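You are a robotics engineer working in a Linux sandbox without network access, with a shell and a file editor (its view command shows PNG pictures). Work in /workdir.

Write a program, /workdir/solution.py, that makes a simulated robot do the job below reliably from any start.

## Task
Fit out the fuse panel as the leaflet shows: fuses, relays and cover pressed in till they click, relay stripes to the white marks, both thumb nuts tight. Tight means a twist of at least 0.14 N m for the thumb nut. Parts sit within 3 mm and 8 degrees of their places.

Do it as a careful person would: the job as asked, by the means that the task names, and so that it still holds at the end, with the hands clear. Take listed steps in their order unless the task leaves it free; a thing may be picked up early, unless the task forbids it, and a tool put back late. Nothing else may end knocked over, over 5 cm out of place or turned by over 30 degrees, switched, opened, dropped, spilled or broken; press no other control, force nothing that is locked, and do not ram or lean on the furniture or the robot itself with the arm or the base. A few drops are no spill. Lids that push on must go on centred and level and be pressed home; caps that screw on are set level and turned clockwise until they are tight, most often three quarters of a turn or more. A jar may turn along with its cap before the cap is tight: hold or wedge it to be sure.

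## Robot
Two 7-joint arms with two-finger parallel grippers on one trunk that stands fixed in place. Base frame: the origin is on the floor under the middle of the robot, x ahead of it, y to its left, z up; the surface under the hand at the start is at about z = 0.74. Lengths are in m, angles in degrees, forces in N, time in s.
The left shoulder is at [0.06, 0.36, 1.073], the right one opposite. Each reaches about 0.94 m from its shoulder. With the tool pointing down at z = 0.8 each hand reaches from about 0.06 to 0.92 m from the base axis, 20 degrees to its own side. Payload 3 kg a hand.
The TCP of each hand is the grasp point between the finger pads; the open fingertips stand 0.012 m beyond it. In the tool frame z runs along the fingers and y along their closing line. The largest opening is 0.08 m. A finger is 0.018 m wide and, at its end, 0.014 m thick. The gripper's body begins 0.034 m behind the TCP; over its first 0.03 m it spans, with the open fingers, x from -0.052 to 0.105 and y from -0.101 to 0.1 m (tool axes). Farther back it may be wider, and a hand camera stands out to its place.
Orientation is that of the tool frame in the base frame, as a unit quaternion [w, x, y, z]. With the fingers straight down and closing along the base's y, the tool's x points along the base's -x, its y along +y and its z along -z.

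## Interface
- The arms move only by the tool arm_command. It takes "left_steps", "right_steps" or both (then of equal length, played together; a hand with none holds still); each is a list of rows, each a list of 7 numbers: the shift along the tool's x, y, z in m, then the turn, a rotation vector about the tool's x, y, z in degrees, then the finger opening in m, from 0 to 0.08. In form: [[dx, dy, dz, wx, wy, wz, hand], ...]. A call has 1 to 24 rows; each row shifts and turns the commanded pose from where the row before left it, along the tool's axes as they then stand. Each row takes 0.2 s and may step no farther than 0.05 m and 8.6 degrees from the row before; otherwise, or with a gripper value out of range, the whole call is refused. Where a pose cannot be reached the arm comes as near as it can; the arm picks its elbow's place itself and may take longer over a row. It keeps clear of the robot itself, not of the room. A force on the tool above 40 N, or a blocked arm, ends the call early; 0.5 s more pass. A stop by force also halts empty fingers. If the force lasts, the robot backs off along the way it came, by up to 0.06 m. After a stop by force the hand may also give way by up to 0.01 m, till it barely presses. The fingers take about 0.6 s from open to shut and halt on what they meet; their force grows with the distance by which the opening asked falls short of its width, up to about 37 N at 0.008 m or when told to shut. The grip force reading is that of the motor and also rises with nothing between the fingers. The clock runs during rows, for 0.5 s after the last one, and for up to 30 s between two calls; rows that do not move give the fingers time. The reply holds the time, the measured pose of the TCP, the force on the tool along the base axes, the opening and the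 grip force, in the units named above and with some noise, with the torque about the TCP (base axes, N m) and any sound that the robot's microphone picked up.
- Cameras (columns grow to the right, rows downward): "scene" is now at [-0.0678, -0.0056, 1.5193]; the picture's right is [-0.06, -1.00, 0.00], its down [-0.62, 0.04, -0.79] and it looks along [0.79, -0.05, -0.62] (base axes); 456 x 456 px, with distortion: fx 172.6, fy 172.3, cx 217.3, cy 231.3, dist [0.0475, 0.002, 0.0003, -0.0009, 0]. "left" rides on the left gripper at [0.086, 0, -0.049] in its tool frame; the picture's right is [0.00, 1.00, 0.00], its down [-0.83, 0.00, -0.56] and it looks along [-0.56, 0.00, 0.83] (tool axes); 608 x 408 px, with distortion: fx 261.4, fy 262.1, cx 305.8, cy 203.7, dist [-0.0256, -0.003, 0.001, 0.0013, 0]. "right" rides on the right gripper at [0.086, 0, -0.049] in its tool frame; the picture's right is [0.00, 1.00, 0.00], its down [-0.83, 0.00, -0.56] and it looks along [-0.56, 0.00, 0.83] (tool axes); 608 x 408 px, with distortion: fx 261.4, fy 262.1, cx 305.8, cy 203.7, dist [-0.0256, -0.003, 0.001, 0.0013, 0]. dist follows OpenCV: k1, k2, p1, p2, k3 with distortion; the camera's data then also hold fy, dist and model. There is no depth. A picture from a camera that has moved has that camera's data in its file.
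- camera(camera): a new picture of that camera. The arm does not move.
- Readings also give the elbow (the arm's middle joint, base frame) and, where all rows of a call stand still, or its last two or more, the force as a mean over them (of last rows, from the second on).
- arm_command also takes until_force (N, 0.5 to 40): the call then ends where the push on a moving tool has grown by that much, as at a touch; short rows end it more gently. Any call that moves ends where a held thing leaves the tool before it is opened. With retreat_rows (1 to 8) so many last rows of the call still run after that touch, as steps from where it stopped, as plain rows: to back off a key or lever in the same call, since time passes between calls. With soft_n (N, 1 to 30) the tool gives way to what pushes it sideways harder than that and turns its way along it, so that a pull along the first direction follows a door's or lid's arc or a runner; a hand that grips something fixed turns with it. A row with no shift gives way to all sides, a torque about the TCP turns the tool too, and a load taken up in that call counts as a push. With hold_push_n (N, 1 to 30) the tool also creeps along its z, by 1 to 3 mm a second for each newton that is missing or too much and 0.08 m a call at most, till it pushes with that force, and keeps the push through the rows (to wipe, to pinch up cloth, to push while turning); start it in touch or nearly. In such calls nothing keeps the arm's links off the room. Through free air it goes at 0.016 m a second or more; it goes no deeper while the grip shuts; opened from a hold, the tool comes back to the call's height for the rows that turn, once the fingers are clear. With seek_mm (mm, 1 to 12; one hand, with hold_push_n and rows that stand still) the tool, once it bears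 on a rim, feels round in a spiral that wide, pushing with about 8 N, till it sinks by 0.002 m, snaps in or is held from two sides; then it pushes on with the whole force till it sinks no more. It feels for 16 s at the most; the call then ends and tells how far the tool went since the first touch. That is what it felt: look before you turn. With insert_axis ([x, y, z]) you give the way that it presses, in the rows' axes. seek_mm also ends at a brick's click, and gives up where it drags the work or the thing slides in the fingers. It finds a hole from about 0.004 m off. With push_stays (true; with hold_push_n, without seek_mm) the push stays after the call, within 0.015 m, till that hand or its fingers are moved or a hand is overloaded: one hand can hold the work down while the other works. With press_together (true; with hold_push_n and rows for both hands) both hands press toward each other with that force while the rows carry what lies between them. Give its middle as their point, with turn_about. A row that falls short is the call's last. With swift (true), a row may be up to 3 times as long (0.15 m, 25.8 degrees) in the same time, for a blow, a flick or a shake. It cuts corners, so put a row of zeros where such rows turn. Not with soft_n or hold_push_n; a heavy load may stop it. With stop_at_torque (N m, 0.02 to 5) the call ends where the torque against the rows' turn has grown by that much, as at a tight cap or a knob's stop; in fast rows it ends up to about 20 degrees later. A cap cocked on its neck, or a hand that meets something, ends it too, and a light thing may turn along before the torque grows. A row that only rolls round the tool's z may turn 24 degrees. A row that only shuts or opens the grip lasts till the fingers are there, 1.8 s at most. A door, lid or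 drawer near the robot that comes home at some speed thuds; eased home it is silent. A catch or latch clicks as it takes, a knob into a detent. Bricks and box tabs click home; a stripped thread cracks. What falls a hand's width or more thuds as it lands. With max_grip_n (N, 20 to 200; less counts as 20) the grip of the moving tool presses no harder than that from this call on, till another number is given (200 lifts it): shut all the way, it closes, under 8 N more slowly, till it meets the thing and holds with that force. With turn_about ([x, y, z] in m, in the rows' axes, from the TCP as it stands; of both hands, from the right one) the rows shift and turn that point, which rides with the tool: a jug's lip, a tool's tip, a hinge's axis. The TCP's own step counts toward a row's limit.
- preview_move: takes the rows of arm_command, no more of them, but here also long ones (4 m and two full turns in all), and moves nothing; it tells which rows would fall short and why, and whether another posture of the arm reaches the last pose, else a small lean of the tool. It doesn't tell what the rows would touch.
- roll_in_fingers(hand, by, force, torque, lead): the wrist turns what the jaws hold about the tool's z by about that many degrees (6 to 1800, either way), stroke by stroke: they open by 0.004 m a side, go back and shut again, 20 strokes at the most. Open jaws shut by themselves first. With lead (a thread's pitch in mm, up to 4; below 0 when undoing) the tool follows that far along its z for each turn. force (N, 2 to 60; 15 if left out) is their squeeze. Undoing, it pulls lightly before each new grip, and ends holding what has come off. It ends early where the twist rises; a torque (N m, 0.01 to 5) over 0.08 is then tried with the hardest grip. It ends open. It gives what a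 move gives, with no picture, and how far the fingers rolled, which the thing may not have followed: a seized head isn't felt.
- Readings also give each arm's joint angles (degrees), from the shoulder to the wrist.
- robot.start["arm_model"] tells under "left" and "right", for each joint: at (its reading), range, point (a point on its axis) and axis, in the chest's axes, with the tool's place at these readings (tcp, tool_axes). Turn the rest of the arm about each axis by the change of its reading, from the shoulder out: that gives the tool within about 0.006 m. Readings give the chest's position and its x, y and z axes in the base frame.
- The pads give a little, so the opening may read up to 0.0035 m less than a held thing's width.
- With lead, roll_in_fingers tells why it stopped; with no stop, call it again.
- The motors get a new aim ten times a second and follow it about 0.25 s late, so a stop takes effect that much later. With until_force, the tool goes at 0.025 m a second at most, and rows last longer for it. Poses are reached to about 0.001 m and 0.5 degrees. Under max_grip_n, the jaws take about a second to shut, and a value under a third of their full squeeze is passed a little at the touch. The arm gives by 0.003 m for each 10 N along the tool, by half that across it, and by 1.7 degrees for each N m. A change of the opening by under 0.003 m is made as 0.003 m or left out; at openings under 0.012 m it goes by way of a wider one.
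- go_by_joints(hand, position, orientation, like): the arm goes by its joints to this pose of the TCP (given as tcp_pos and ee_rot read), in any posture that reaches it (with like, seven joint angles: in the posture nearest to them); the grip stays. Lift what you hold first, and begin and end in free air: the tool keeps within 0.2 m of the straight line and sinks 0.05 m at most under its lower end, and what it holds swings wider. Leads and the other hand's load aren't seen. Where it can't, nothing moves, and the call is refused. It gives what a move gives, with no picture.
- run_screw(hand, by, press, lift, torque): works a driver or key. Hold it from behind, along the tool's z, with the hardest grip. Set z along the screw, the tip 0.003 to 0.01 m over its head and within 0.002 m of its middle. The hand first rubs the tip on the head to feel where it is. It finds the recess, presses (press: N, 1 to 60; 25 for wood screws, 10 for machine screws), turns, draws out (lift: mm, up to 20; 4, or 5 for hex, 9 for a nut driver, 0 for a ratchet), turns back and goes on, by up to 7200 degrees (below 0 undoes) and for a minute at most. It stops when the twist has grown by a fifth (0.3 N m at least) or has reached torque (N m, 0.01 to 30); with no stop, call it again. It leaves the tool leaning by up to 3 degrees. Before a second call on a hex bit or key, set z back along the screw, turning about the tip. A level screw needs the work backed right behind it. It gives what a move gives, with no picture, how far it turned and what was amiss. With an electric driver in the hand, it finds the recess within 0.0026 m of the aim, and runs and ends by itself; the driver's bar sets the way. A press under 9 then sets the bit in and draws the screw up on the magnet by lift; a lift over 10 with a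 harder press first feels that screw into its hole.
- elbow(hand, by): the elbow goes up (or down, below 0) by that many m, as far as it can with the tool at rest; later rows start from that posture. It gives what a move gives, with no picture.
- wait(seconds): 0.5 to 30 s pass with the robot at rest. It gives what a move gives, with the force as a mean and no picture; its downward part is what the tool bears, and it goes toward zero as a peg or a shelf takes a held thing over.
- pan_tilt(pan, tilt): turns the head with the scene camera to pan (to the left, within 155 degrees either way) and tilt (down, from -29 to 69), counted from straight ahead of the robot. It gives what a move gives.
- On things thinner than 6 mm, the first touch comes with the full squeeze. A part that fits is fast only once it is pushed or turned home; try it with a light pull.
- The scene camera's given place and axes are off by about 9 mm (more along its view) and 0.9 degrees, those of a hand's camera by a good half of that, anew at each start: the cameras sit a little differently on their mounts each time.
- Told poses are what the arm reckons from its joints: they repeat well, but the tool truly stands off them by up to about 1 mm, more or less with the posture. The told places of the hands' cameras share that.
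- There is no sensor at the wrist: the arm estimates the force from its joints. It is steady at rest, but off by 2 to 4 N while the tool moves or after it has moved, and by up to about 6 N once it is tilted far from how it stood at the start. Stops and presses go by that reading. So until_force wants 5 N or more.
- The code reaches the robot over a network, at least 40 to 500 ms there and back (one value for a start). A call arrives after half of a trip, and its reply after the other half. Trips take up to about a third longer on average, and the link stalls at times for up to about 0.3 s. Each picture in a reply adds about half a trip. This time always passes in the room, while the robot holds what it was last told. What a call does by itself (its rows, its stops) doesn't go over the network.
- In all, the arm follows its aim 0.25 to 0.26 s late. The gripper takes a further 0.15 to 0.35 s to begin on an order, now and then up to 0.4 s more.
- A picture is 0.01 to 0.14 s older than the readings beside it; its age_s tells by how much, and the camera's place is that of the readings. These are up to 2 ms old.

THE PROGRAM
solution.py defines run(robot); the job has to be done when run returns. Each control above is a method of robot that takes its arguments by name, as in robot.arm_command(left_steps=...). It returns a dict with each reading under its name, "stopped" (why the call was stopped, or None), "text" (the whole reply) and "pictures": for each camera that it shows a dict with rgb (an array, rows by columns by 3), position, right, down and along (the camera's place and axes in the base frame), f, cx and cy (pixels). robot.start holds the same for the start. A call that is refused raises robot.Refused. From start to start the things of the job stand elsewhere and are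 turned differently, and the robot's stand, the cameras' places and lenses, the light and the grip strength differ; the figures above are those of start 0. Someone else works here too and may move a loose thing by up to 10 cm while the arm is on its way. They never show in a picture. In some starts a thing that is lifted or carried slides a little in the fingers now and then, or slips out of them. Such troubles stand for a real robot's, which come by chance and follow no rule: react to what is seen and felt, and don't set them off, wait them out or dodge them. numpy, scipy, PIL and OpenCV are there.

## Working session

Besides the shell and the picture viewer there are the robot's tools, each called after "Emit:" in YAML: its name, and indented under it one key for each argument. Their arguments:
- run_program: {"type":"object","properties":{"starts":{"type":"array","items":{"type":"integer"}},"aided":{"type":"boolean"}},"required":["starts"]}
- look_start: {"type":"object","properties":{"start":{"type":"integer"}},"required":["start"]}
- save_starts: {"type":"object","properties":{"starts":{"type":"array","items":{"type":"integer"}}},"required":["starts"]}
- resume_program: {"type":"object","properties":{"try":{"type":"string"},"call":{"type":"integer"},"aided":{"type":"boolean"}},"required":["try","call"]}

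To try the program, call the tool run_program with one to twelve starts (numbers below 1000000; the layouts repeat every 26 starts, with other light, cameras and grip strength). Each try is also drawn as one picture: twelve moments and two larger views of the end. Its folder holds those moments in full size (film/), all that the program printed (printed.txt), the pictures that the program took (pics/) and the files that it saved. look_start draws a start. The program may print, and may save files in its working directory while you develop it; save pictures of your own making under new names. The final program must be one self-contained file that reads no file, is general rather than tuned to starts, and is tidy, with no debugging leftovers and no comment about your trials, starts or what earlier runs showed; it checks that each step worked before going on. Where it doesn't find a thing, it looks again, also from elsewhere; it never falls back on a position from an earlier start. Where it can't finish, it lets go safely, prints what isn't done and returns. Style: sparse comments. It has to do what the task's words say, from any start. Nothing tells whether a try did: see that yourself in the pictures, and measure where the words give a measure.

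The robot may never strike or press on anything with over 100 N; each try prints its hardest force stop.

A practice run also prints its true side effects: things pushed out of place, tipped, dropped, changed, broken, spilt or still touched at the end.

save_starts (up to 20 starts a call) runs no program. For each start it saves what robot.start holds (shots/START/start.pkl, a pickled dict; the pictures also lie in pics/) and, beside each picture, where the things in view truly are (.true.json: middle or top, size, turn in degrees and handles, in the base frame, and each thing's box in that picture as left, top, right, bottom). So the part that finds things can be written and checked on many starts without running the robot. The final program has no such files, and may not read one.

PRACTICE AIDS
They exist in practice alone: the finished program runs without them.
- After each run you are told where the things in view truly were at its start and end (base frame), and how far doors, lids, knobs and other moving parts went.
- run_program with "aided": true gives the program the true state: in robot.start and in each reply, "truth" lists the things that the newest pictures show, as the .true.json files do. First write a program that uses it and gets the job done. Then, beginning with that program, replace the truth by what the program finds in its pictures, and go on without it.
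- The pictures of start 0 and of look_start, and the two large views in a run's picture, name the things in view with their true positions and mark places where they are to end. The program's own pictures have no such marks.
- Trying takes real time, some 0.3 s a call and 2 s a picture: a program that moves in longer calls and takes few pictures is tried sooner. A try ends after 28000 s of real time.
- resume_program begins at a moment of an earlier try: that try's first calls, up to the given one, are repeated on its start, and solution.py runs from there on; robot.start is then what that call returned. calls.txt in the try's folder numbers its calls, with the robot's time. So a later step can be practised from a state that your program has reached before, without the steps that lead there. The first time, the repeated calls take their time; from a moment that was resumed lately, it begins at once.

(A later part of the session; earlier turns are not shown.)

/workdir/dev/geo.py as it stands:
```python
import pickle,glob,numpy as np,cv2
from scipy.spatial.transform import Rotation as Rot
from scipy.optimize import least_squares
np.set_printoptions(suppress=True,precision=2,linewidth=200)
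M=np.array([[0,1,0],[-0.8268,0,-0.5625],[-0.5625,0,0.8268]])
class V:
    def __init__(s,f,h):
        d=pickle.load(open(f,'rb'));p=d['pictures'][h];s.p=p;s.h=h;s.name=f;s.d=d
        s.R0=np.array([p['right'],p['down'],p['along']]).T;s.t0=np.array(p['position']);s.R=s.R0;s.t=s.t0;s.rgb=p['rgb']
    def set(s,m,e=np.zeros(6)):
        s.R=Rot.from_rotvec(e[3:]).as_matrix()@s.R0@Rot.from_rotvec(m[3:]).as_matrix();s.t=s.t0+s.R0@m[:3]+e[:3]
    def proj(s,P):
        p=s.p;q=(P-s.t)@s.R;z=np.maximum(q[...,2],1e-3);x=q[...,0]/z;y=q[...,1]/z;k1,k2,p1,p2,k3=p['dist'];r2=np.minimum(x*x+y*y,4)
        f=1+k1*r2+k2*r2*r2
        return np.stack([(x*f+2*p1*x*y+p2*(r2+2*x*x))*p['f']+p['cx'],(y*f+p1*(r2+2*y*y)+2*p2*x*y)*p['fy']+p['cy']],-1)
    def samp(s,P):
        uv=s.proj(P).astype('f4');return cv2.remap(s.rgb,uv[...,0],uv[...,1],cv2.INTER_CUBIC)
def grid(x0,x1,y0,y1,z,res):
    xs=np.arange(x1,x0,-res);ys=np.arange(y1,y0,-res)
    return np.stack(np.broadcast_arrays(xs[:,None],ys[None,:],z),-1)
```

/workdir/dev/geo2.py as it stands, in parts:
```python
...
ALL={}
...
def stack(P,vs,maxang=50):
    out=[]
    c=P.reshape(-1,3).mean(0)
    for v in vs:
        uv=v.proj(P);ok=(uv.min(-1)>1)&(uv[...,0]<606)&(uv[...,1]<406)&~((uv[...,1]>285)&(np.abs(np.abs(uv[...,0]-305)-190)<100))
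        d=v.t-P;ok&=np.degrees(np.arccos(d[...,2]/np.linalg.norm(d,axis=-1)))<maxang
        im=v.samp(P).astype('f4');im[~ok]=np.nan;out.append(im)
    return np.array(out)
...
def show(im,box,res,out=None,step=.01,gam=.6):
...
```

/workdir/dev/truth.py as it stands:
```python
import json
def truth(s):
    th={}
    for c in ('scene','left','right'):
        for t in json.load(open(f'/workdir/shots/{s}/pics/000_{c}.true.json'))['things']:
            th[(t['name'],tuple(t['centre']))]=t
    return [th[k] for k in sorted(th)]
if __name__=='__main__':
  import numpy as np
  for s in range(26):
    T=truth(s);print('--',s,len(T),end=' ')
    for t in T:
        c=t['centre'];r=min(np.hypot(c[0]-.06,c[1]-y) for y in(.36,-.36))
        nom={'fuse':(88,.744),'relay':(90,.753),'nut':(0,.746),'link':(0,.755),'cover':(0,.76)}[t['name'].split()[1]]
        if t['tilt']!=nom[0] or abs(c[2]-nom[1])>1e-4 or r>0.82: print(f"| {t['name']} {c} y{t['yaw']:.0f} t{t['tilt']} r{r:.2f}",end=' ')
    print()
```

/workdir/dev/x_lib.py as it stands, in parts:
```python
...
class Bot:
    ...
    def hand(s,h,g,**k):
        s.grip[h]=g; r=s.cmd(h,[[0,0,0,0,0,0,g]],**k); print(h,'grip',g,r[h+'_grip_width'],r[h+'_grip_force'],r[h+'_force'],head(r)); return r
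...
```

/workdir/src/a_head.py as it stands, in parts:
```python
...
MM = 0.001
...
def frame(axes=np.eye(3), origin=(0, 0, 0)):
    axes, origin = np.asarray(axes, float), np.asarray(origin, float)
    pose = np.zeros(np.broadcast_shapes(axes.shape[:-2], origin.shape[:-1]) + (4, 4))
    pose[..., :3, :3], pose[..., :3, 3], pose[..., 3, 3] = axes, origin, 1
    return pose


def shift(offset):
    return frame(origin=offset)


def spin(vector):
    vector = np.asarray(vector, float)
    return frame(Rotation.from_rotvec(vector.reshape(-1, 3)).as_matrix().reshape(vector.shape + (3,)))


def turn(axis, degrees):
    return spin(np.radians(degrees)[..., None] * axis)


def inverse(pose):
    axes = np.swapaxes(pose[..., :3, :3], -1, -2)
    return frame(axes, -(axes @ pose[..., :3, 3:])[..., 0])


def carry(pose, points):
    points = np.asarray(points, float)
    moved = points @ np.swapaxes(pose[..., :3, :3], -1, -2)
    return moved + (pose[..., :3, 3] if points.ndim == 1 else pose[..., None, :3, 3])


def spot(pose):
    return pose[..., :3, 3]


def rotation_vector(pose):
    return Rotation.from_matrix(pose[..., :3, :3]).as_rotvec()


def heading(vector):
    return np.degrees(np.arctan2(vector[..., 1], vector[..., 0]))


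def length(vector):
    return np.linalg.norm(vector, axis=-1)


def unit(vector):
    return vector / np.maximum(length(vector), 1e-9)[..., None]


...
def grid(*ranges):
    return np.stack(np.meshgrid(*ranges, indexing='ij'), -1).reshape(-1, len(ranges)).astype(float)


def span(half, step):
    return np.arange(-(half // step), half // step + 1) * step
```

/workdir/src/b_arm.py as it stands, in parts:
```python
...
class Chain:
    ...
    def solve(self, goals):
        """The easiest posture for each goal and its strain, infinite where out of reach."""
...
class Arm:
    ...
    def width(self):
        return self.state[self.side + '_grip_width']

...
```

View /workdir/tmp/m.png

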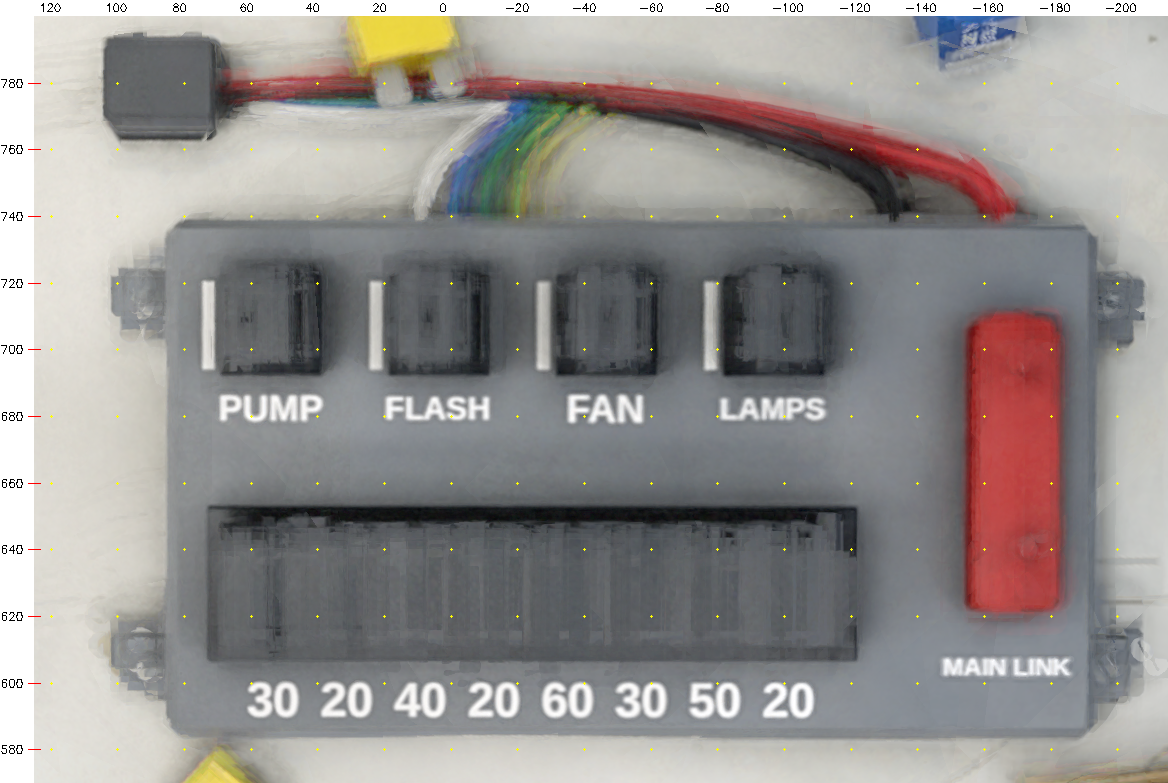

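```bash
cd /workdir && python3 - <<'EOF'
import sys; sys.path.insert(0,'dev')
from geo2 import *
import json
res=.0004
vs=list(ALL.values())
out=[]
for box,zs in (((.59,.71,.15,.32),(.7415,.7555)),((.635,.755,-.40,-.23),(.7415,.7535)),((.50,.62,-.31,-.14),(.7415,.7535))):
    out.append(np.hstack([show(np.nanmedian(stack(grid(*box,z,res),vs,42),0),box,res,step=.01,gam=1)[:315,:455] for z in zs]))
cv2.imwrite('tmp/m.png',np.vstack(out))
import glob,pickle
for c in pickle.load(open('runs/013_start0/calls.pkl','rb')):
    for t in c.get('truth',[]):
        if t['name'].split()[-1] not in('fuse','relay','nut','link','cover'): print(t)
EOF
```

```text
{'name': 'link rest', 'centre': [0.556, -0.226, 0.747], 'size': [0.1, 0.032, 0.014], 'yaw': -83.0, 'tilt': 0, 'foot_top_z': [0.74, 0.754]}
{'name': 'relay holder', 'centre': [0.695, -0.315, 0.748], 'size': [0.11, 0.112, 0.017], 'yaw': -90.0, 'tilt': 0, 'foot_top_z': [0.74, 0.757]}
{'name': 'relay holder', 'centre': [0.695, -0.315, 0.748], 'size': [0.11, 0.112, 0.017], 'yaw': -90.0, 'tilt': 0, 'foot_top_z': [0.74, 0.757]}
{'name': 'link rest', 'centre': [0.556, -0.226, 0.747], 'size': [0.1, 0.032, 0.014], 'yaw': -83.0, 'tilt': 0, 'foot_top_z': [0.74, 0.754]}
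{'name': 'relay holder', 'centre': [0.695, -0.315, 0.748], 'size': [0.11, 0.112, 0.017], 'yaw': -90.0, 'tilt': 0, 'foot_top_z': [0.74, 0.757]}
{'name': 'link rest', 'centre': [0.556, -0.226, 0.747], 'size': [0.1, 0.032, 0.014], 'yaw': -83.0, 'tilt': 0, 'foot_top_z': [0.74, 0.754]}
{'name': 'fuse leaflet', 'centre': [0.961, 0.005, 0.873], 'size': [0.42, 0.193, 0.265], 'yaw': -89.0, 'tilt': 0, 'foot_top_z': [0.74, 1.005]}
{'name': 'link rest', 'centre': [0.556, -0.226, 0.747], 'size': [0.1, 0.032, 0.014], 'yaw': -83.0, 'tilt': 0, 'foot_top_z': [0.74, 0.754]}
{'name': 'fuse leaflet', 'centre': [0.961, 0.005, 0.873], 'size': [0.42, 0.193, 0.265], 'yaw': -89.0, 'tilt': 0, 'foot_top_z': [0.74, 1.005]}
{'name': 'link rest', 'centre': [0.556, -0.226, 0.747], 'size': [0.1, 0.032, 0.014], 'yaw': -83.0, 'tilt': 0, 'foot_top_z': [0.74, 0.754]}
{'name': 'link rest', 'centre': [0.556, -0.226, 0.747], 'size': [0.1, 0.032, 0.014], 'yaw': -83.0, 'tilt': 0, 'foot_top_z': [0.74, 0.754]}
{'name': 'link rest', 'centre': [0.556, -0.226, 0.747], 'size': [0.1, 0.032, 0.014], 'yaw': -83.0, 'tilt': 0, 'foot_top_z': [0.74, 0.754]}
{'name': 'link rest', 'centre': [0.556, -0.226, 0.747], 'size': [0.1, 0.032, 0.014], 'yaw': -83.0, 'tilt': 0, 'foot_top_z': [0.74, 0.754]}
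{'name': 'link rest', 'centre': [0.556, -0.226, 0.747], 'size': [0.1, 0.032, 0.014], 'yaw': -83.0, 'tilt': 0, 'foot_top_z': [0.74, 0.754]}
{'name': 'link rest', 'centre': [0.556, -0.226, 0.747], 'size': [0.1, 0.032, 0.014], 'yaw': -83.0, 'tilt': 0, 'foot_top_z': [0.74, 0.754]}
{'name': 'link rest', 'centre': [0.556, -0.226, 0.747], 'size': [0.1, 0.032, 0.014], 'yaw': -83.0, 'tilt': 0, 'foot_top_z': [0.74, 0.754]}
{'name': 'link rest', 'centre': [0.556, -0.226, 0.747], 'size': [0.1, 0.032, 0.014], 'yaw': -83.0, 'tilt': 0, 'foot_top_z': [0.74, 0.754]}
{'name': 'link rest', 'centre': [0.556, -0.226, 0.747], 'size': [0.1, 0.032, 0.014], 'yaw': -83.0, 'tilt': 0, 'foot_top_z': [0.74, 0.754]}
{'name': 'link rest', 'centre': [0.556, -0.226, 0.747], 'size': [0.1, 0.032, 0.014], 'yaw': -83.0, 'tilt': 0, 'foot_top_z': [0.74, 0.754]}<stdin>:8: RuntimeWarning: All-NaN slice encountered
```

View /workdir/tmp/m.png

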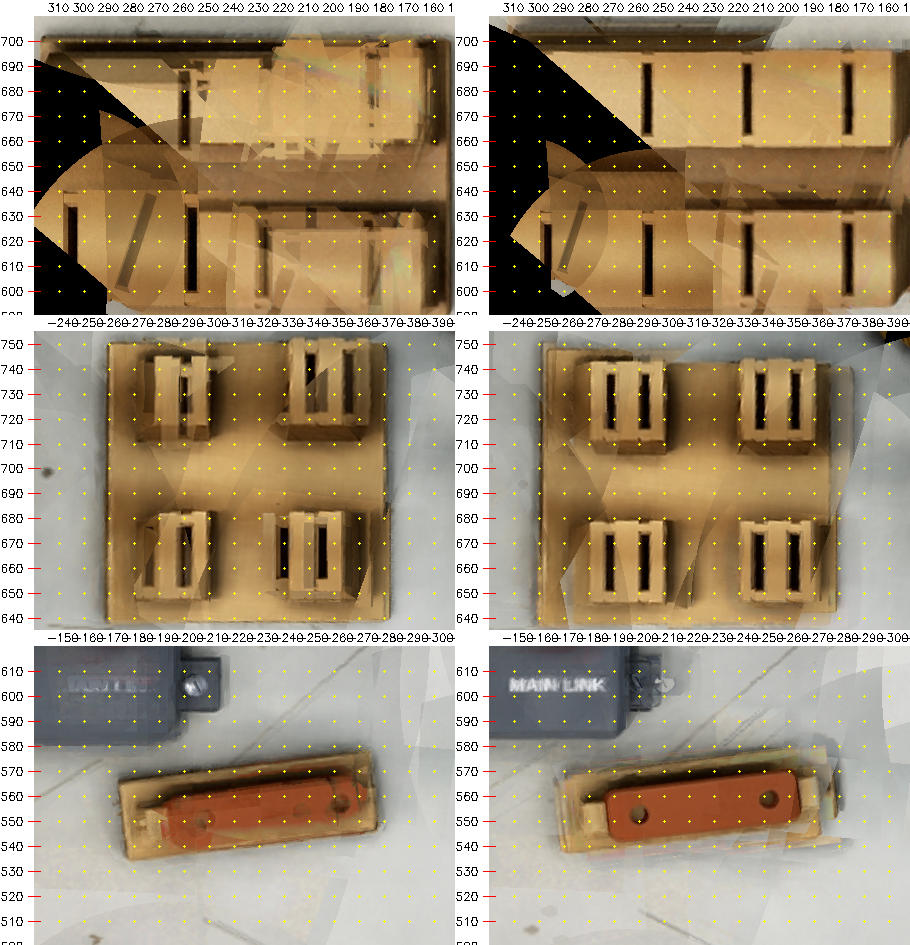

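```bash
cd /workdir && cat > dev/data.py <<'EOF'
import pickle,glob,sys,numpy as np,cv2,time
sys.path.insert(0,'/workdir/dev')
from truth import truth
np.set_printoptions(suppress=True,precision=2,linewidth=200)
def calls(run): return pickle.load(open(f'/workdir/runs/{run}/calls.pkl','rb'))
def start(run): return pickle.load(open(f'/workdir/runs/{run}/start.pkl','rb'))
def pic(run,n): return pickle.load(open(f'/workdir/runs/{run}/p{n:03d}.pkl','rb'))
def alltruth(run):
    th={}
    for c in calls(run):
        for t in c.get('truth',[]): th[(t['name'],tuple(t['centre']))]=t
    return [th[k] for k in sorted(th)]
def source(*parts): return ''.join(open(f).read() for f in sorted(glob.glob('/workdir/src/*.py')) if not parts or f.split('/')[-1][0] in parts)
EOF
python3 - <<'EOF'
import sys; sys.path.insert(0,'dev')
from data import *
seen={}
for s in range(12):
    print(s,end=' ')
    for t in alltruth(f'013_start{s}'):
        if t['name'].split()[-1] not in('fuse','relay','nut','link','cover'): print(t['name'],t['centre'],t['yaw'],t['tilt'] or '',end=' | '); seen[t['name']]=t['size']
    print()
print(seen)
for s in range(12):
    st=start(f'013_start{s}'); print(s,[(round(st['pictures'][h]['f']),round(st['pictures'][h]['cx']),round(st['pictures'][h]['cy']),st['pictures'][h]['rgb'].shape[:2]) for h in('left','right')],st['chest position'],st['left_tcp_pos'],st['right_tcp_pos'])
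EOF
```

```text
0 fuse leaflet [0.961, 0.005, 0.873] -89.0  | link rest [0.556, -0.226, 0.747] -83.0  | relay holder [0.695, -0.315, 0.748] -90.0  | 
1 
2 
3 fuse leaflet [0.921, -0.069, 0.873] -90.0  | link rest [0.6, -0.242, 0.747] -89.0  | relay holder [0.695, -0.265, 0.748] -90.0  | 
4 fuse holder [0.645, 0.185, 0.749] -90.0  | fuse leaflet [0.966, -0.137, 0.873] -91.0  | link rest [0.553, -0.372, 0.747] -67.0  | relay holder [0.717, -0.396, 0.748] -91.0  | 
5 
6 relay holder [0.695, -0.215, 0.748] -90.0  | 
7 
8 fuse holder [0.645, 0.235, 0.749] -90.0  | fuse leaflet [0.96, -0.069, 0.873] -91.0  | relay holder [0.695, -0.315, 0.748] -90.0  | 
9 
10 link rest [0.512, -0.129, 0.747] -73.0  | relay holder [0.745, -0.265, 0.748] -90.0  | 
11 
{'fuse leaflet': [0.42, 0.193, 0.265], 'link rest': [0.1, 0.032, 0.014], 'relay holder': [0.11, 0.112, 0.017], 'fuse holder': [0.164, 0.112, 0.018]}
0 [(261, 306, 204, (408, 608)), (261, 306, 204, (408, 608))] [-0.0, -0.0001, 1.0728] [0.5755, 0.1327, 1.0151] [0.5176, -0.2666, 1.0648]
1 [(261, 306, 204, (408, 608)), (261, 306, 204, (408, 608))] [0.0001, 0.0, 1.073] [0.4679, 0.2997, 1.0113] [0.6143, -0.1179, 0.9919]
2 [(261, 306, 204, (408, 608)), (261, 306, 204, (408, 608))] [0.0, 0.0001, 1.0731] [0.5638, 0.2144, 1.0152] [0.5705, -0.2488, 1.0067]
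3 [(261, 306, 204, (408, 608)), (261, 306, 204, (408, 608))] [-0.0002, -0.0, 1.0731] [0.6052, 0.2414, 1.0037] [0.5058, -0.2048, 1.0309]
4 [(261, 306, 204, (408, 608)), (261, 306, 204, (408, 608))] [-0.0001, -0.0, 1.0731] [0.5209, 0.1667, 1.0408] [0.5284, -0.3998, 1.0827]
5 [(261, 306, 204, (408, 608)), (261, 306, 204, (408, 608))] [-0.0, -0.0, 1.073] [0.4715, 0.2337, 1.0904] [0.5582, -0.2472, 0.9967]
6 [(261, 306, 204, (408, 608)), (261, 306, 204, (408, 608))] [-0.0002, 0.0, 1.0729] [0.4875, 0.2795, 1.0102] [0.5373, -0.2051, 1.0501]
7 [(261, 306, 204, (408, 608)), (261, 306, 204, (408, 608))] [-0.0001, -0.0, 1.0729] [0.5509, 0.1491, 1.0861] [0.4995, -0.2499, 1.0853]
8 [(261, 306, 204, (408, 608)), (261, 306, 204, (408, 608))] [0.0, 0.0, 1.073] [0.4818, 0.0574, 1.0201] [0.487, -0.3902, 1.0014]
9 [(261, 306, 204, (408, 608)), (261, 306, 204, (408, 608))] [-0.0001, 0.0001, 1.0728] [0.5328, 0.336, 1.0778] [0.5666, -0.1334, 1.0431]
10 [(261, 306, 204, (408, 608)), (261, 306, 204, (408, 608))] [-0.0001, 0.0001, 1.0729] [0.6138, 0.279, 1.0814] [0.5775, -0.1849, 1.0877]
11 [(261, 306, 204, (408, 608)), (261, 306, 204, (408, 608))] [-0.0001, -0.0001, 1.073] [0.5311, 0.3255, 1.0052] [0.6697, -0.1219, 1.0964]
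```

```bash
cd /workdir && cat > src/c_shapes.py <<'EOF'

# ---------------------------------------------------------------- shapes

class Boxes:
    """A set of oriented boxes."""

    def __init__(self, poses=(), halves=()):
        self.poses, self.halves = np.reshape(poses, (-1, 4, 4)), np.reshape(halves, (-1, 1, 3))
        self.back = inverse(self.poses)

    def __add__(self, other):
        return Boxes(np.vstack([self.poses, other.poses]), np.vstack([self.halves, other.halves]))

    def at(self, pose):
        return Boxes(pose @ self.poses, self.halves)

    def near(self, point, radius):
        keep = self.distances(point)[:, 0] < radius
        return Boxes(self.poses[keep], self.halves[keep])

    def distances(self, points):
        excess = np.abs(carry(self.back, np.reshape(points, (-1, 3)))) - self.halves
        return length(np.maximum(excess, 0)) + np.minimum(excess.max(-1), 0)

    def clearance(self, points):
        return self.distances(points).min(0, initial=1.0).reshape(np.shape(points)[:-1])

    def hide(self, points, eyes):
        """For each box, which of the points it hides from the eyes."""
        origin = carry(self.back, points)
        ray = carry(self.back, np.reshape(eyes, (-1, 3))) - origin + 1e-12
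        first, second = (-self.halves - origin) / ray, (self.halves - origin) / ray
        enter, leave = np.minimum(first, second).max(-1), np.maximum(first, second).min(-1)
        return (enter < leave) & (leave > 0) & (enter < 1)

    def corners(self):
        return carry(self.poses, grid(*[[-1, 1]] * 3) * self.halves)


class Piece:
    """A box or upright cylinder, in mm, with rounded edges and the paint that it shows."""

    def __init__(self, xs, ys, zs, paint=None, radius=0.0, sides=4):
        low, high = np.sort([xs, ys, zs]).T * MM
        self.centre, self.half = (low + high) / 2, (high - low) / 2
        self.paint, self.radius, self.sides = paint, radius * MM, sides

    def edges(self, pitch):
        """Rows of point, normal of one face, normal of the other face, length stood for."""
        half = self.half - self.radius
        angle = (np.arange(self.sides) + 0.5) * 2 * np.pi / self.sides
        ring = np.c_[np.cos(angle), np.sin(angle), 0 * angle] * half / np.cos(np.pi / self.sides)
        normals = unit(np.cross(np.roll(ring, -1, 0) - ring, Z))
        rows = []
        for i, corner in enumerate(ring):
            lines = [(corner - half * Z, corner + half * Z, normals[i], normals[i - 1])]
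            lines += [(corner + half * up, ring[(i + 1) % self.sides] + half * up, normals[i], up) for up in (Z, -Z)]
            for a, b, one, other in lines:
                count = int(np.ceil(length(b - a) / pitch)) if length(b - a) > 1.2 * MM else 0
                rows += [[*self.centre + a + (b - a) * (k + 0.5) / count, *one, *other, length(b - a) / count]
                         for k in range(count)]
        return np.array(rows)


class Shape:
    """Pieces that make a thing; the first is its body."""

    def __init__(self, *pieces, pitch=4.0):
        self.pieces = pieces
        self.boxes = Boxes([shift(p.centre) for p in pieces], [p.half for p in pieces])
        edges = [p.edges(pitch * MM) for p in pieces]
        self.owner = np.repeat(np.arange(len(pieces)), [len(e) for e in edges])
        self.points, self.one, self.other, size = np.split(np.vstack(edges), [3, 6, 9], 1)
        self.size, self.radius = size[:, 0], np.array([p.radius for p in pieces])[self.owner]
        self.corners = self.boxes.corners().reshape(-1, 3)

    def outline(self, poses, eye):
        """Visible contour samples of all poses: pose index, sample index, point, outward normal."""
        eyes = carry(inverse(poses), eye)
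        rays = eyes[:, None] - self.points
        k, e = np.nonzero((rays * self.one).sum(-1) * (rays * self.other).sum(-1) < 0)
        normal = unit(np.cross(np.cross(self.one[e], self.other[e]), rays[k, e]))
        normal *= np.sign((normal * (self.one + self.other)[e]).sum(-1, keepdims=True))
        point = self.points[e] + self.radius[e, None] * normal
        hidden = self.boxes.hide(point + 0.3 * MM * (normal + unit(rays[k, e])), eyes[k])
        hidden[self.owner[e], np.arange(len(e))] = False
        k, e, point, normal = (a[~hidden.any(0)] for a in (k, e, point, normal))
        axes = poses[k, :3, :3]
        return k, e, (axes @ point[..., None])[..., 0] + spot(poses)[k], (axes @ normal[..., None])[..., 0]


def about(centre, size):
    return centre - size / 2, centre + size / 2


def pads(opening):
    inner = opening / MM / 2
    return Shape(*[Piece((-9, 9), (s * inner, s * (inner + 10)), (-6, 12), 'black') for s in (1, -1)], pitch=1.5)


def hand_boxes(opening):
    inner = opening / MM / 2
    pieces = [Piece((-32, 32), (-101, 101), (-105, -34)), Piece((-52, -32), (-12, 12), (-66, -34)),
              Piece((32, 105), (-25, 25), (-80, -34)), Piece((-50, 50), (-50, 50), (-260, -105))]
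    for s in (1, -1):
        pieces += [Piece((-9, 9), (s * inner, s * (inner + 14)), (-6, 12)),
                   Piece((-10, 10), (s * (inner + 8), s * (inner + 21)), (-14, -6)),
                   Piece((-11, 11), (s * (inner + 10), s * (inner + 27)), (-34, -14))]
    return Boxes([shift(p.centre) for p in pieces], [p.half for p in pieces])


# The panel's frame: on the table under the middle of the fuse block, x away from the robot.
PLATE_TOP = 18.3
FUSE_SLOTS = [(0, 77 - 22 * i) for i in range(8)]
RELAY_SOCKETS = [(77.2, 77.7 - 50 * i) for i in range(4)]
STUDS = [(8.8, -142.2), (60.8, -142.2)]
PANEL = Shape(
    Piece((-46, 109.5), (-169.5, 109), (0, PLATE_TOP)), Piece((-19, 19), (-92, 92), (18, 32.5)),
    *[Piece(about(x, 30), about(y, 30), (18, 30.5)) for x, y in RELAY_SOCKETS],
    Piece((-8, 78), (-156.5, -128), (18, 28.5)),
    *[Piece(about(x, 6), about(y, 6), (28, 40)) for x, y in STUDS],
    *[Piece(about(x, 21), ys, (0, 5)) for x in (-22, 84) for ys in ((109, 126), (-187, -169))],
    Piece((133, 165), (93, 128), (0, 16)), Piece((139, 152), (-70, 93), (0, 8)),
    Piece((109, 141), (-10, 32), (0, 7)), Piece((126, 148), (-115, -70), (0, 8)),
    Piece((109, 137), (-147, -106), (0, 9)), pitch=20)
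# Lettering on the plate: centre of its ink, half height and half width of a window around it.
LABELS = np.array(
    [(-34.8, y, 8, 11) for y in (76.75, 54.85, 32.55, 10.75, -10.95, -33.45, -55.2, -77.45)]
    + [(52.75, 77.9, 7, 20), (52.45, 27.8, 7, 20), (52.45, -22.45, 7, 17), (52.45, -73.0, 7, 20),
       (-24.6, -141.75, 6, 23.5)]) * MM
LABEL_SPOTS = np.c_[LABELS[:, :2], np.full(len(LABELS), PLATE_TOP * MM)]

EOF
cat > src/d_view.py <<'EOF'

# ---------------------------------------------------------------- pictures

def placement(picture):
    axes = frame(np.transpose([picture['right'], picture['down'], picture['along']]))
    return shift(picture['position']) @ spin(rotation_vector(axes))


def ramp(value, start, end):
    return np.clip((value - start) / (end - start), 0, 1)


class Camera:
    def __init__(self, picture, tool):
        self.told = inverse(tool) @ placement(picture)
        self.mount = self.told
        self.tint = np.ones(3, np.float32)


class View:
    """One picture of a hand camera, with the place it was taken from."""

    def __init__(self, picture, camera, opening):
        self.camera, self.opening = camera, opening
        self.tool = placement(picture) @ inverse(camera.told)
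        self.rgb = picture['rgb'].astype(np.float32) / 255
        self.focal = np.array([picture['f'], picture.get('fy', picture['f'])])
        self.centre = np.array([picture['cx'], picture['cy']])
        self.dist = picture.get('dist', np.zeros(5))
        self.hand = hand_boxes(opening).at(self.tool)
        self.maps = {}

    @property
    def pose(self):
        return self.tool @ self.camera.mount

    def project(self, points, pose=None):
        local = carry(inverse(self.pose if pose is None else pose), points)
        depth = np.maximum(local[..., 2], 1e-4)
        x, y = local[..., 0] / depth, local[..., 1] / depth
        k1, k2, p1, p2, k3 = self.dist
        r2 = np.minimum(x * x + y * y, 3)
        gain = 1 + r2 * (k1 + r2 * (k2 + r2 * k3)) + 2 * (p1 * y + p2 * x)
        return np.stack([x * gain + p2 * r2, y * gain + p1 * r2], -1) * self.focal + self.centre

    def sample(self, image, points):
        pixels = self.project(points).astype(np.float32)
        count = pixels.size // 2
        padded = np.resize(pixels, (count // 512 + 1, 512, 2))
        values = cv2.remap(image, padded, None, cv2.INTER_LINEAR, borderMode=cv2.BORDER_REPLICATE)
        return values.reshape(-1, *image.shape[2:])[:count].reshape(pixels.shape[:-1] + image.shape[2:])

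    def frames(self, points, margin=3):
        pixels = self.project(points)
        return ((pixels > margin) & (pixels < np.array(self.rgb.shape[1::-1]) - 1 - margin)).all(-1)

    def sees(self, points, screens=Boxes()):
        flat = np.reshape(points, (-1, 3))
        clear = self.frames(flat)
        clear[clear] = ~(screens + self.fingers()).hide(flat[clear], spot(self.pose)).any(0)
        return clear.reshape(np.shape(points)[:-1])

    def fingers(self):
        return Boxes(self.hand.poses[4:], self.hand.halves[4:])

    def grain(self, point):
        """Size of a pixel at that point."""
        return length(point - spot(self.pose)) / self.focal[0]

    def white(self):
        """Colour of the bright, grey part of the picture, which is the table."""
        pixels = self.rgb[::4, ::4].reshape(-1, 3)
        level = pixels.min(1)
        low, high = np.percentile(level, [55, 85])
        return np.median(pixels[(level >= low) & (level <= high)], 0)

    def hsv(self):
        if 'hsv' not in self.maps:
            balanced = cv2.GaussianBlur(self.rgb, (0, 0), 0.7) / self.camera.tint
            self.maps['hsv'] = cv2.cvtColor(balanced / (self.white() / self.camera.tint).mean(), cv2.COLOR_RGB2HSV)
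        return self.maps['hsv']

    def paint(self, name):
        """How well each pixel fits that paint, from 0 to 1."""
        if name not in self.maps:
            hue, saturation, value = cv2.split(self.hsv())
            middle, spread, saturations, values = PAINTS[name]
            match = ramp(np.abs((hue - middle + 180) % 360 - 180), spread + 8, spread)
            for channel, (a, b, c, d) in ((saturation, saturations), (value, values)):
                match = match * ramp(channel, a, b) * ramp(channel, d, c)
            self.maps[name] = match.astype(np.float32)
        return self.maps[name]


# Hue and its spread; then saturation and brightness, each as: none, full, full, none.
PAINTS = {
    'black': (0, 180, (-1, 0, 2, 3), (-1, 0, 0.22, 0.42)),
    'slate': (0, 180, (-1, 0, 2, 3), (-1, 0, 0.6, 0.8)),
}


def overhead(views, paint, height, cell=0.003):
    """The paint's map on a level plane over the table, agreed between the views."""
    xs, ys = np.arange(0.25, 1.08, cell), np.arange(-0.72, 0.72, cell)
    points = grid(xs, ys, [height])
    total, weight = np.zeros((2, len(points)))
    for view in views:
        steep = np.maximum(unit(spot(view.pose) - points)[:, 2] - 0.45, 0) * view.sees(points)
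        total += steep * view.sample(view.paint(paint), points)
        weight += steep
    return (total / (weight + 0.03)).reshape(len(xs), len(ys)).astype(np.float32), points.reshape(len(xs), -1, 3)


def locate(heat, points, piece, yaws, rim=0.012):
    """Level pose at which the piece's footprint best covers a patch of the map, and how well."""
    cell = points[1, 0, 0] - points[0, 0, 0]
    steps = span(length(piece.half[:2]) + 1.5 * rim, cell)
    best = (-1, None)
    for yaw in yaws:
        excess = (np.abs(carry(turn(Z, -yaw), grid(steps, steps, [0]))) - piece.half)[:, :2].max(1)
        inside, around = excess < 0, (excess > cell) & (excess < rim + cell)
        kernel = (inside / inside.sum() - around / around.sum()).reshape(len(steps), -1)
        response = cv2.filter2D(heat, -1, kernel, borderType=cv2.BORDER_CONSTANT)
        peak = np.unravel_index(response.argmax(), response.shape)
        if response[peak] > best[0]:
            best = response[peak], shift(points[peak]) @ turn(Z, yaw) @ shift(-piece.centre)
    return best[::-1]


def find_edges(view, shape, poses, reach, screens):
    """Along each contour normal: the offset to the likeliest edge and how strong that is."""
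    k, e, points, normals = shape.outline(poses, spot(view.pose))
    shown = view.frames(points) & ~screens.hide(points + 0.8 * MM * normals, spot(view.pose)).any(0)
    k, e, points, normals = k[shown], e[shown], points[shown], normals[shown]
    step = max(0.5 * view.grain(spot(poses[0])), reach / 12)
    offsets = span(max(reach, 2 * step) + 2 * step, step)
    line = points[:, None] + offsets[:, None] * normals[:, None]
    colours = view.sample(view.rgb, line)
    level = 0.15 + 0.5 * (colours[:, 2:] + colours[:, :-2]).max(-1) / 2
    strength = length(colours[:, 2:] - colours[:, :-2]) / level
    for paint in {piece.paint for piece in shape.pieces} - {None}:
        own = np.array([piece.paint == paint for piece in shape.pieces])[shape.owner[e]]
        match = view.sample(view.paint(paint), line[own])
        match = np.pad(match, ((0, 0), (2, 2)), 'edge')
        strength[own] *= 0.3 + 0.7 * ramp(match[:, :-6] - match[:, 6:], 0, 0.5)
    inner = strength[:, 1:-1]
    crest = (inner >= strength[:, :-2]) & (inner >= strength[:, 2:])
    best = (inner * crest * np.exp(-0.5 * (offsets[2:-2] / max(reach, 2 * step)) ** 2)).argmax(1)
    left, top, right = (strength[np.arange(len(best)), best + i] for i in range(3))
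    fraction = np.clip(0.5 * (right - left) / np.maximum(2 * top - left - right, 1e-6), -0.5, 0.5)
    top = top * crest.any(1)
    return k, e, points, normals, offsets[best + 2] + fraction * step, top / (top + 0.15)


def align(views, shape, poses, slack, reaches, screens=Boxes(), axes=np.eye(4), floor=None):
    """Draw the poses' contours onto the pictures' edges. Slack: m and degrees, along the given axes."""
    basis = np.kron(np.eye(2), axes[:3, :3])
    prior = basis @ np.diag(np.r_[slack[:3], np.radians(slack[3:])] ** -2.0) @ basis.T
    first = poses = np.reshape(poses, (-1, 4, 4))
    for reach in reaches:
        drift = np.hstack([spot(poses) - spot(first), rotation_vector(poses @ inverse(first))])
        matrix, pull = np.tile(prior, (len(poses), 1, 1)), -drift @ prior
        for view in views:
            k, e, points, normals, offset, strength = find_edges(view, shape, poses, reach, screens)
            grain = np.hypot(view.grain(spot(poses[0])), 0.4 * MM)
            weight = strength ** 2 * shape.size[e] / (4 * MM) / grain ** 2
            weight /= 1 + (offset / (0.35 * reach + 0.3 * grain)) ** 2
            slope = np.hstack([normals, np.cross(points - spot(poses)[k], normals)])
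            share = (k == np.arange(len(poses))[:, None]) * weight
            matrix += (share @ (slope[:, :, None] * slope[:, None]).reshape(-1, 36)).reshape(-1, 6, 6)
            pull += share @ (slope * offset[:, None])
        if floor is not None:
            corners = carry(poses, shape.corners)
            lowest = corners[np.arange(len(poses)), corners[..., 2].argmin(1)]
            slope = np.hstack([np.tile(Z, (len(poses), 1)), np.cross(lowest - spot(poses), Z)])
            gap = floor - lowest[:, 2]
            weight = np.where(gap > 0, 0.5 * MM, 1.5 * MM - 0.5 * gap)[:, None] ** -2.0
            matrix += weight[..., None] * slope[:, :, None] * slope[:, None]
            pull += weight * slope * gap[:, None]
        step = np.linalg.solve(matrix, pull[..., None])[..., 0]
        poses = frame((spin(step[:, 3:]) @ poses)[:, :3, :3], spot(poses) + step[:, :3])
    return poses


# ---------------------------------------------------------------- the panel's lettering

def ink_map(view, panel, xs, ys):
    points = carry(panel, grid(xs, ys, [PLATE_TOP * MM]))
    return view.sample(view.rgb, points).min(-1).reshape(len(xs), len(ys)), points.reshape(len(xs), -1, 3)


def match_lettering(view, panel, cell=0.001):
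    """Where the labels seem to lie in this view, when the panel is only roughly known."""
    xs, ys = np.arange(-0.075, 0.105, cell), np.arange(-0.2, 0.135, cell)
    ink, points = ink_map(view, panel, xs, ys)
    ink = cv2.morphologyEx(ink, cv2.MORPH_TOPHAT, np.ones((7, 7))) * view.sees(points)
    ink = cv2.GaussianBlur(np.minimum(ink, 0.35), (0, 0), 1.5).astype(np.float32)
    margin, best = 20, (-np.inf, None)
    for yaw, scale in itertools.product(span(4.5, 1.5), (0.97, 1.0, 1.03)):
        centres = carry(turn(Z, yaw), LABEL_SPOTS * [scale, scale, 1])
        template = np.zeros((len(xs) - 2 * margin, len(ys) - 2 * margin), np.float32)
        for centre, half in zip(centres, LABELS[:, 2:]):
            gap = np.maximum(np.abs(xs[margin:-margin, None] - centre[0]) - half[0],
                             np.abs(ys[margin:-margin] - centre[1]) - half[1])
            template += (gap < -0.003) * 2.0 - (gap < 0.001)
        response = cv2.matchTemplate(ink, template, cv2.TM_CCORR)
        peak = np.unravel_index(response.argmax(), response.shape)
        if response[peak] > best[0]:
            best = response[peak], centres + np.r_[np.subtract(peak, margin) * cell, 0]
    return best[1]


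def read_labels(view, panel, centres, screens):
    """Indices of the labels in plain sight and the pixels of their centres."""
    found = []
    for i, (centre, half) in enumerate(zip(centres, LABELS[:, 2:])):
        inked = carry(panel, centre + grid([-1, 1], [-1, 0, 1], [1]) * [*half - 0.0015, 0.5 * MM])
        if not view.sees(inked, screens).all() or unit(spot(view.pose) - inked[0])[2] < 0.45:
            continue
        for _ in range(4):
            xs, ys = centre[0] + span(half[0], 0.3 * MM), centre[1] + span(half[1], 0.3 * MM)
            grey = ink_map(view, panel, xs, ys)[0]
            dark, light = np.percentile(grey, [20, 95])
            ink = np.clip((grey - dark) / (light - dark + 1e-6) - 0.2, 0, 0.7) + 1e-9
            centre = np.array([ink.sum(1) @ xs / ink.sum(), ink.sum(0) @ ys / ink.sum(), centre[2]])
        if light - dark > 0.15 and ink[[0, -1]].mean(1).max() < 0.03 and ink[:, [0, -1]].mean(0).max() < 0.08:
            found.append((i, *view.project(carry(panel, centre))))
    found = np.reshape(found, (-1, 3))
    return found[:, 0].astype(int), found[:, 1:]


def adjust(views, readings, panel, mount_slack):
    """Fit the cameras' mounts and the panel's pose to the labels read in the views."""
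    cameras = list(dict.fromkeys(view.camera for view in views))
    slack = np.r_[0.03, 0.03, 0.01, 0.1, np.tile([mount_slack] * 3 + [0.015] * 3, len(cameras)),
                  np.full(3 * len(views), 0.5 * MM)]

    def unpack(scaled):
        place, mounts, sways = np.split(scaled * slack, [4, 4 + 6 * len(cameras)])
        return (panel @ shift(place[:3]) @ spin(place[3] * Z),
                [c.mount @ shift(m[:3]) @ spin(m[3:]) for c, m in zip(cameras, mounts.reshape(-1, 6))],
                shift(sways.reshape(-1, 3)))

    def misses(scaled):
        pose, mounts, sways = unpack(scaled)
        spots = carry(pose, LABEL_SPOTS)
        errors = np.concatenate([
            view.project(spots[index], sway @ view.tool @ mounts[cameras.index(view.camera)]) - pixels
            for view, (index, pixels), sway in zip(views, readings, sways)]).ravel() / 0.2
        return np.r_[errors / (1 + (errors / 2) ** 2) ** 0.25, scaled]

    result = least_squares(misses, np.zeros(len(slack)), method='lm', max_nfev=12 * len(slack))
    pose, mounts, _ = unpack(result.x)
    for camera, mount in zip(cameras, mounts):
        camera.mount = mount
    return pose, 0.2 * np.median(np.abs(result.fun[:-len(slack)]))

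EOF
cat > dev/calib_test.py <<'EOF'
import sys; sys.path.insert(0,'/workdir/dev')
from data import *
exec(source('a','c','d'))
def load(run):
    st=start(run); cams={}
    for h in('left','right'):
        w,x,y,z=st[h+'_ee_rot']; cams[h]=Camera(st['pictures'][h],frame(Rotation.from_quat([x,y,z,w]).as_matrix(),st[h+'_tcp_pos']))
    views=[];state=dict(st)
    for c in calls(run):
        if c['call']=='camera':
            h=c['args']['camera']
            if h!='scene': v=View(pic(run,c['n']),cams[h],state[h+'_grip_width']); v.n=c['n']; v.h=h; views.append(v)
        else: state.update(c)
    for c in cams.values():
        w=np.median([v.white()/v.white().mean() for v in views if v.camera is c],0); c.tint=w.astype('f4')
    return cams,views
def calib(run,verbose=True):
    cams,views=load(run); t=time.time()
    heat,pts=overhead(views,'slate',.758,.005)
    panel,q=locate(heat,pts,PANEL.pieces[0],span(40,2.5),.02); panel[2,3]=.74
    p0=panel
    use=[v for v in views if v.sees(carry(panel,LABEL_SPOTS)).sum()>=6 and v.grain(spot(panel))<1.45*MM]
    for rnd in range(3):
        R=[read_labels(v,panel,match_lettering(v,panel) if rnd==0 else LABEL_SPOTS,PANEL.boxes.at(panel)) for v in use]
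        panel,err=adjust(use,R,panel,.008)
        if verbose and rnd!=1: print('  ',[len(r[0]) for r in R],round(err,3),end='')
    if verbose:
        print('\n',run,round(q,2),spot(p0)*1e3,spot(panel)*1e3,round(heading(panel[:3,0]),2),round(time.time()-t,1),end=' ')
        for c in cams.values(): print(spot(c.mount)*1e3,np.degrees(rotation_vector(inverse(c.told)@c.mount)),end=' ')
        print()
    return cams,views,panel,use,R
if __name__=='__main__':
    for s in range(12): calib(f'013_start{s}')
EOF
python3 dev/calib_test.py
```

```text
   [8, 10, 12, 1, 7, 11] 0.052   [12, 13, 13, 13, 13, 13] 0.054
 013_start0 0.48 [626.96 -31.16 740.  ] [629.98 -24.42 739.46] -0.14 2.0 [ 81.49   5.51 -44.63] [-0.1  -0.01 -0.28] [ 88.31   2.16 -47.39] [-0.2   0.11  0.52] 
   [6, 8, 9, 7, 8] 0.572   [6, 9, 9, 6, 10] 0.57
 013_start1 0.41 [683.48 109.28 740.  ] [671.3  121.69 743.92] 4.59 2.4 [ 85.65 -10.35 -55.38] [ 0.47  1.34 -2.54] [ 86.36  -9.29 -64.69] [ 0.29  1.9  -1.87] 
   [0, 7, 12, 0, 2, 11] 0.037   [12, 13, 13, 13, 13, 13] 0.048
 013_start2 0.47 [624.6   21.61 740.  ] [629.79  25.55 739.71] -0.21 1.9 [ 80.24  -4.02 -38.12] [ 0.15 -0.09 -0.13] [ 85.59  -0.8  -48.51] [-0.45  0.13  0.06] 
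   [1, 8, 5, 1, 6, 4] 0.073   [12, 13, 12, 7, 13, 13] 0.349
 013_start3 0.47 [647.46  17.66 740.  ] [627.77  13.08 738.42] 4.65 2.4 [ 81.21   5.23 -49.76] [ 2.06  0.33 -4.19] [ 84.4   19.04 -56.34] [ 2.63 -1.73 -4.25] 
   [0, 6, 9, 8, 9, 6] 0.254   [7, 9, 9, 8, 9, 9] 0.45
 013_start4 0.54 [628.25 -39.75 740.  ] [630.42 -29.77 737.27] 1.77 2.8 [ 81.16  -1.28 -48.75] [ 1.07 -0.47 -0.2 ] [ 96.4    1.89 -40.32] [-2.02 -1.21 -0.75] 
   [5, 13, 10, 1, 4, 11] 0.05   [13, 13, 13, 13, 13, 13] 0.049
 013_start5 0.51 [626.96  18.84 740.  ] [630.49  25.26 739.1 ] -0.05 2.0 [ 89.15  -2.65 -49.21] [-0.04  0.74  0.46] [ 87.03   4.56 -45.59] [-0.21  0.46  0.3 ] 
   [0, 0, 6, 0, 9] 0.188   [6, 9, 8, 9, 9] 0.245
 013_start6 0.45 [623.25 110.25 740.  ] [617.72 112.69 750.26] 4.26 1.9 [ 82.41 -15.63 -62.44] [ 0.73  2.   -3.17] [ 80.75  -4.07 -81.36] [ 2.35 -1.12 -4.14] 
   [0, 2, 4, 0, 0, 3] 0.041   [6, 11, 11, 2, 9, 12] 1.028
 013_start7 0.43 [640.62  54.3  740.  ] [641.9   43.07 737.17] -10.52 3.0 [100.62   1.33 -13.21] [-6.65 -0.35  6.3 ] [ 82.29 -14.72 -22.96] [-4.2   4.25  8.48] 
   [13, 13, 6, 10, 12, 13] 0.054   [13, 13, 13, 13, 13, 13] 0.055
 013_start8 0.55 [629.6  -28.39 740.  ] [629.35 -24.4  741.13] 0.36 2.0 [ 90.3   -4.64 -47.39] [ 0.47  0.74 -0.27] [ 83.12   0.61 -46.71] [-0.13 -0.05 -0.06] 
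   [5, 11, 13, 3, 12, 8] 0.063   [10, 13, 13, 9, 11, 13] 0.066
 013_start9 0.51 [626.96  68.84 740.  ] [629.57  75.45 739.33] 0.03 1.9 [ 81.89  -2.19 -43.68] [-0.05  0.28  0.6 ] [ 91.78  -3.09 -51.  ] [-0.11  0.34  0.08] 
   [4, 6, 13, 12, 9, 12] 0.057   [13, 13, 13, 13, 13, 13] 0.052
 013_start10 0.49 [676.96  13.84 740.  ] [679.47  25.62 739.46] 0.01 2.0 [ 83.39  -2.58 -51.41] [-0.14  0.78  0.18] [ 84.6   -1.38 -47.32] [-0.4  -0.36 -0.38] 
   [1, 4, 12, 8, 12, 7] 0.062   [11, 13, 13, 13, 12, 13] 0.064
 013_start11 0.49 [626.96  68.84 740.  ] [629.41  75.54 739.07] -0.02 1.9 [ 94.9   -1.98 -53.7 ] [-0.73 -0.21  0.21] [ 89.32  -0.05 -45.01] [ 0.05 -0.22 -0.44] 
```

```bash
cd /workdir && cat > tmp/t.py <<'EOF'
import sys; sys.path.insert(0,'/workdir/dev')
from calib_test import *
out=[]
for s in (1,6,7):
    cams,views=load(f'013_start{s}')
    heat,pts=overhead(views,'slate',.758,.003); out.append(heat[::-1,::-1])
cv2.imwrite('tmp/m.png',(np.hstack(out)*255).astype('u1'))
EOF
python3 tmp/t.py
```

```text
(no output)
```

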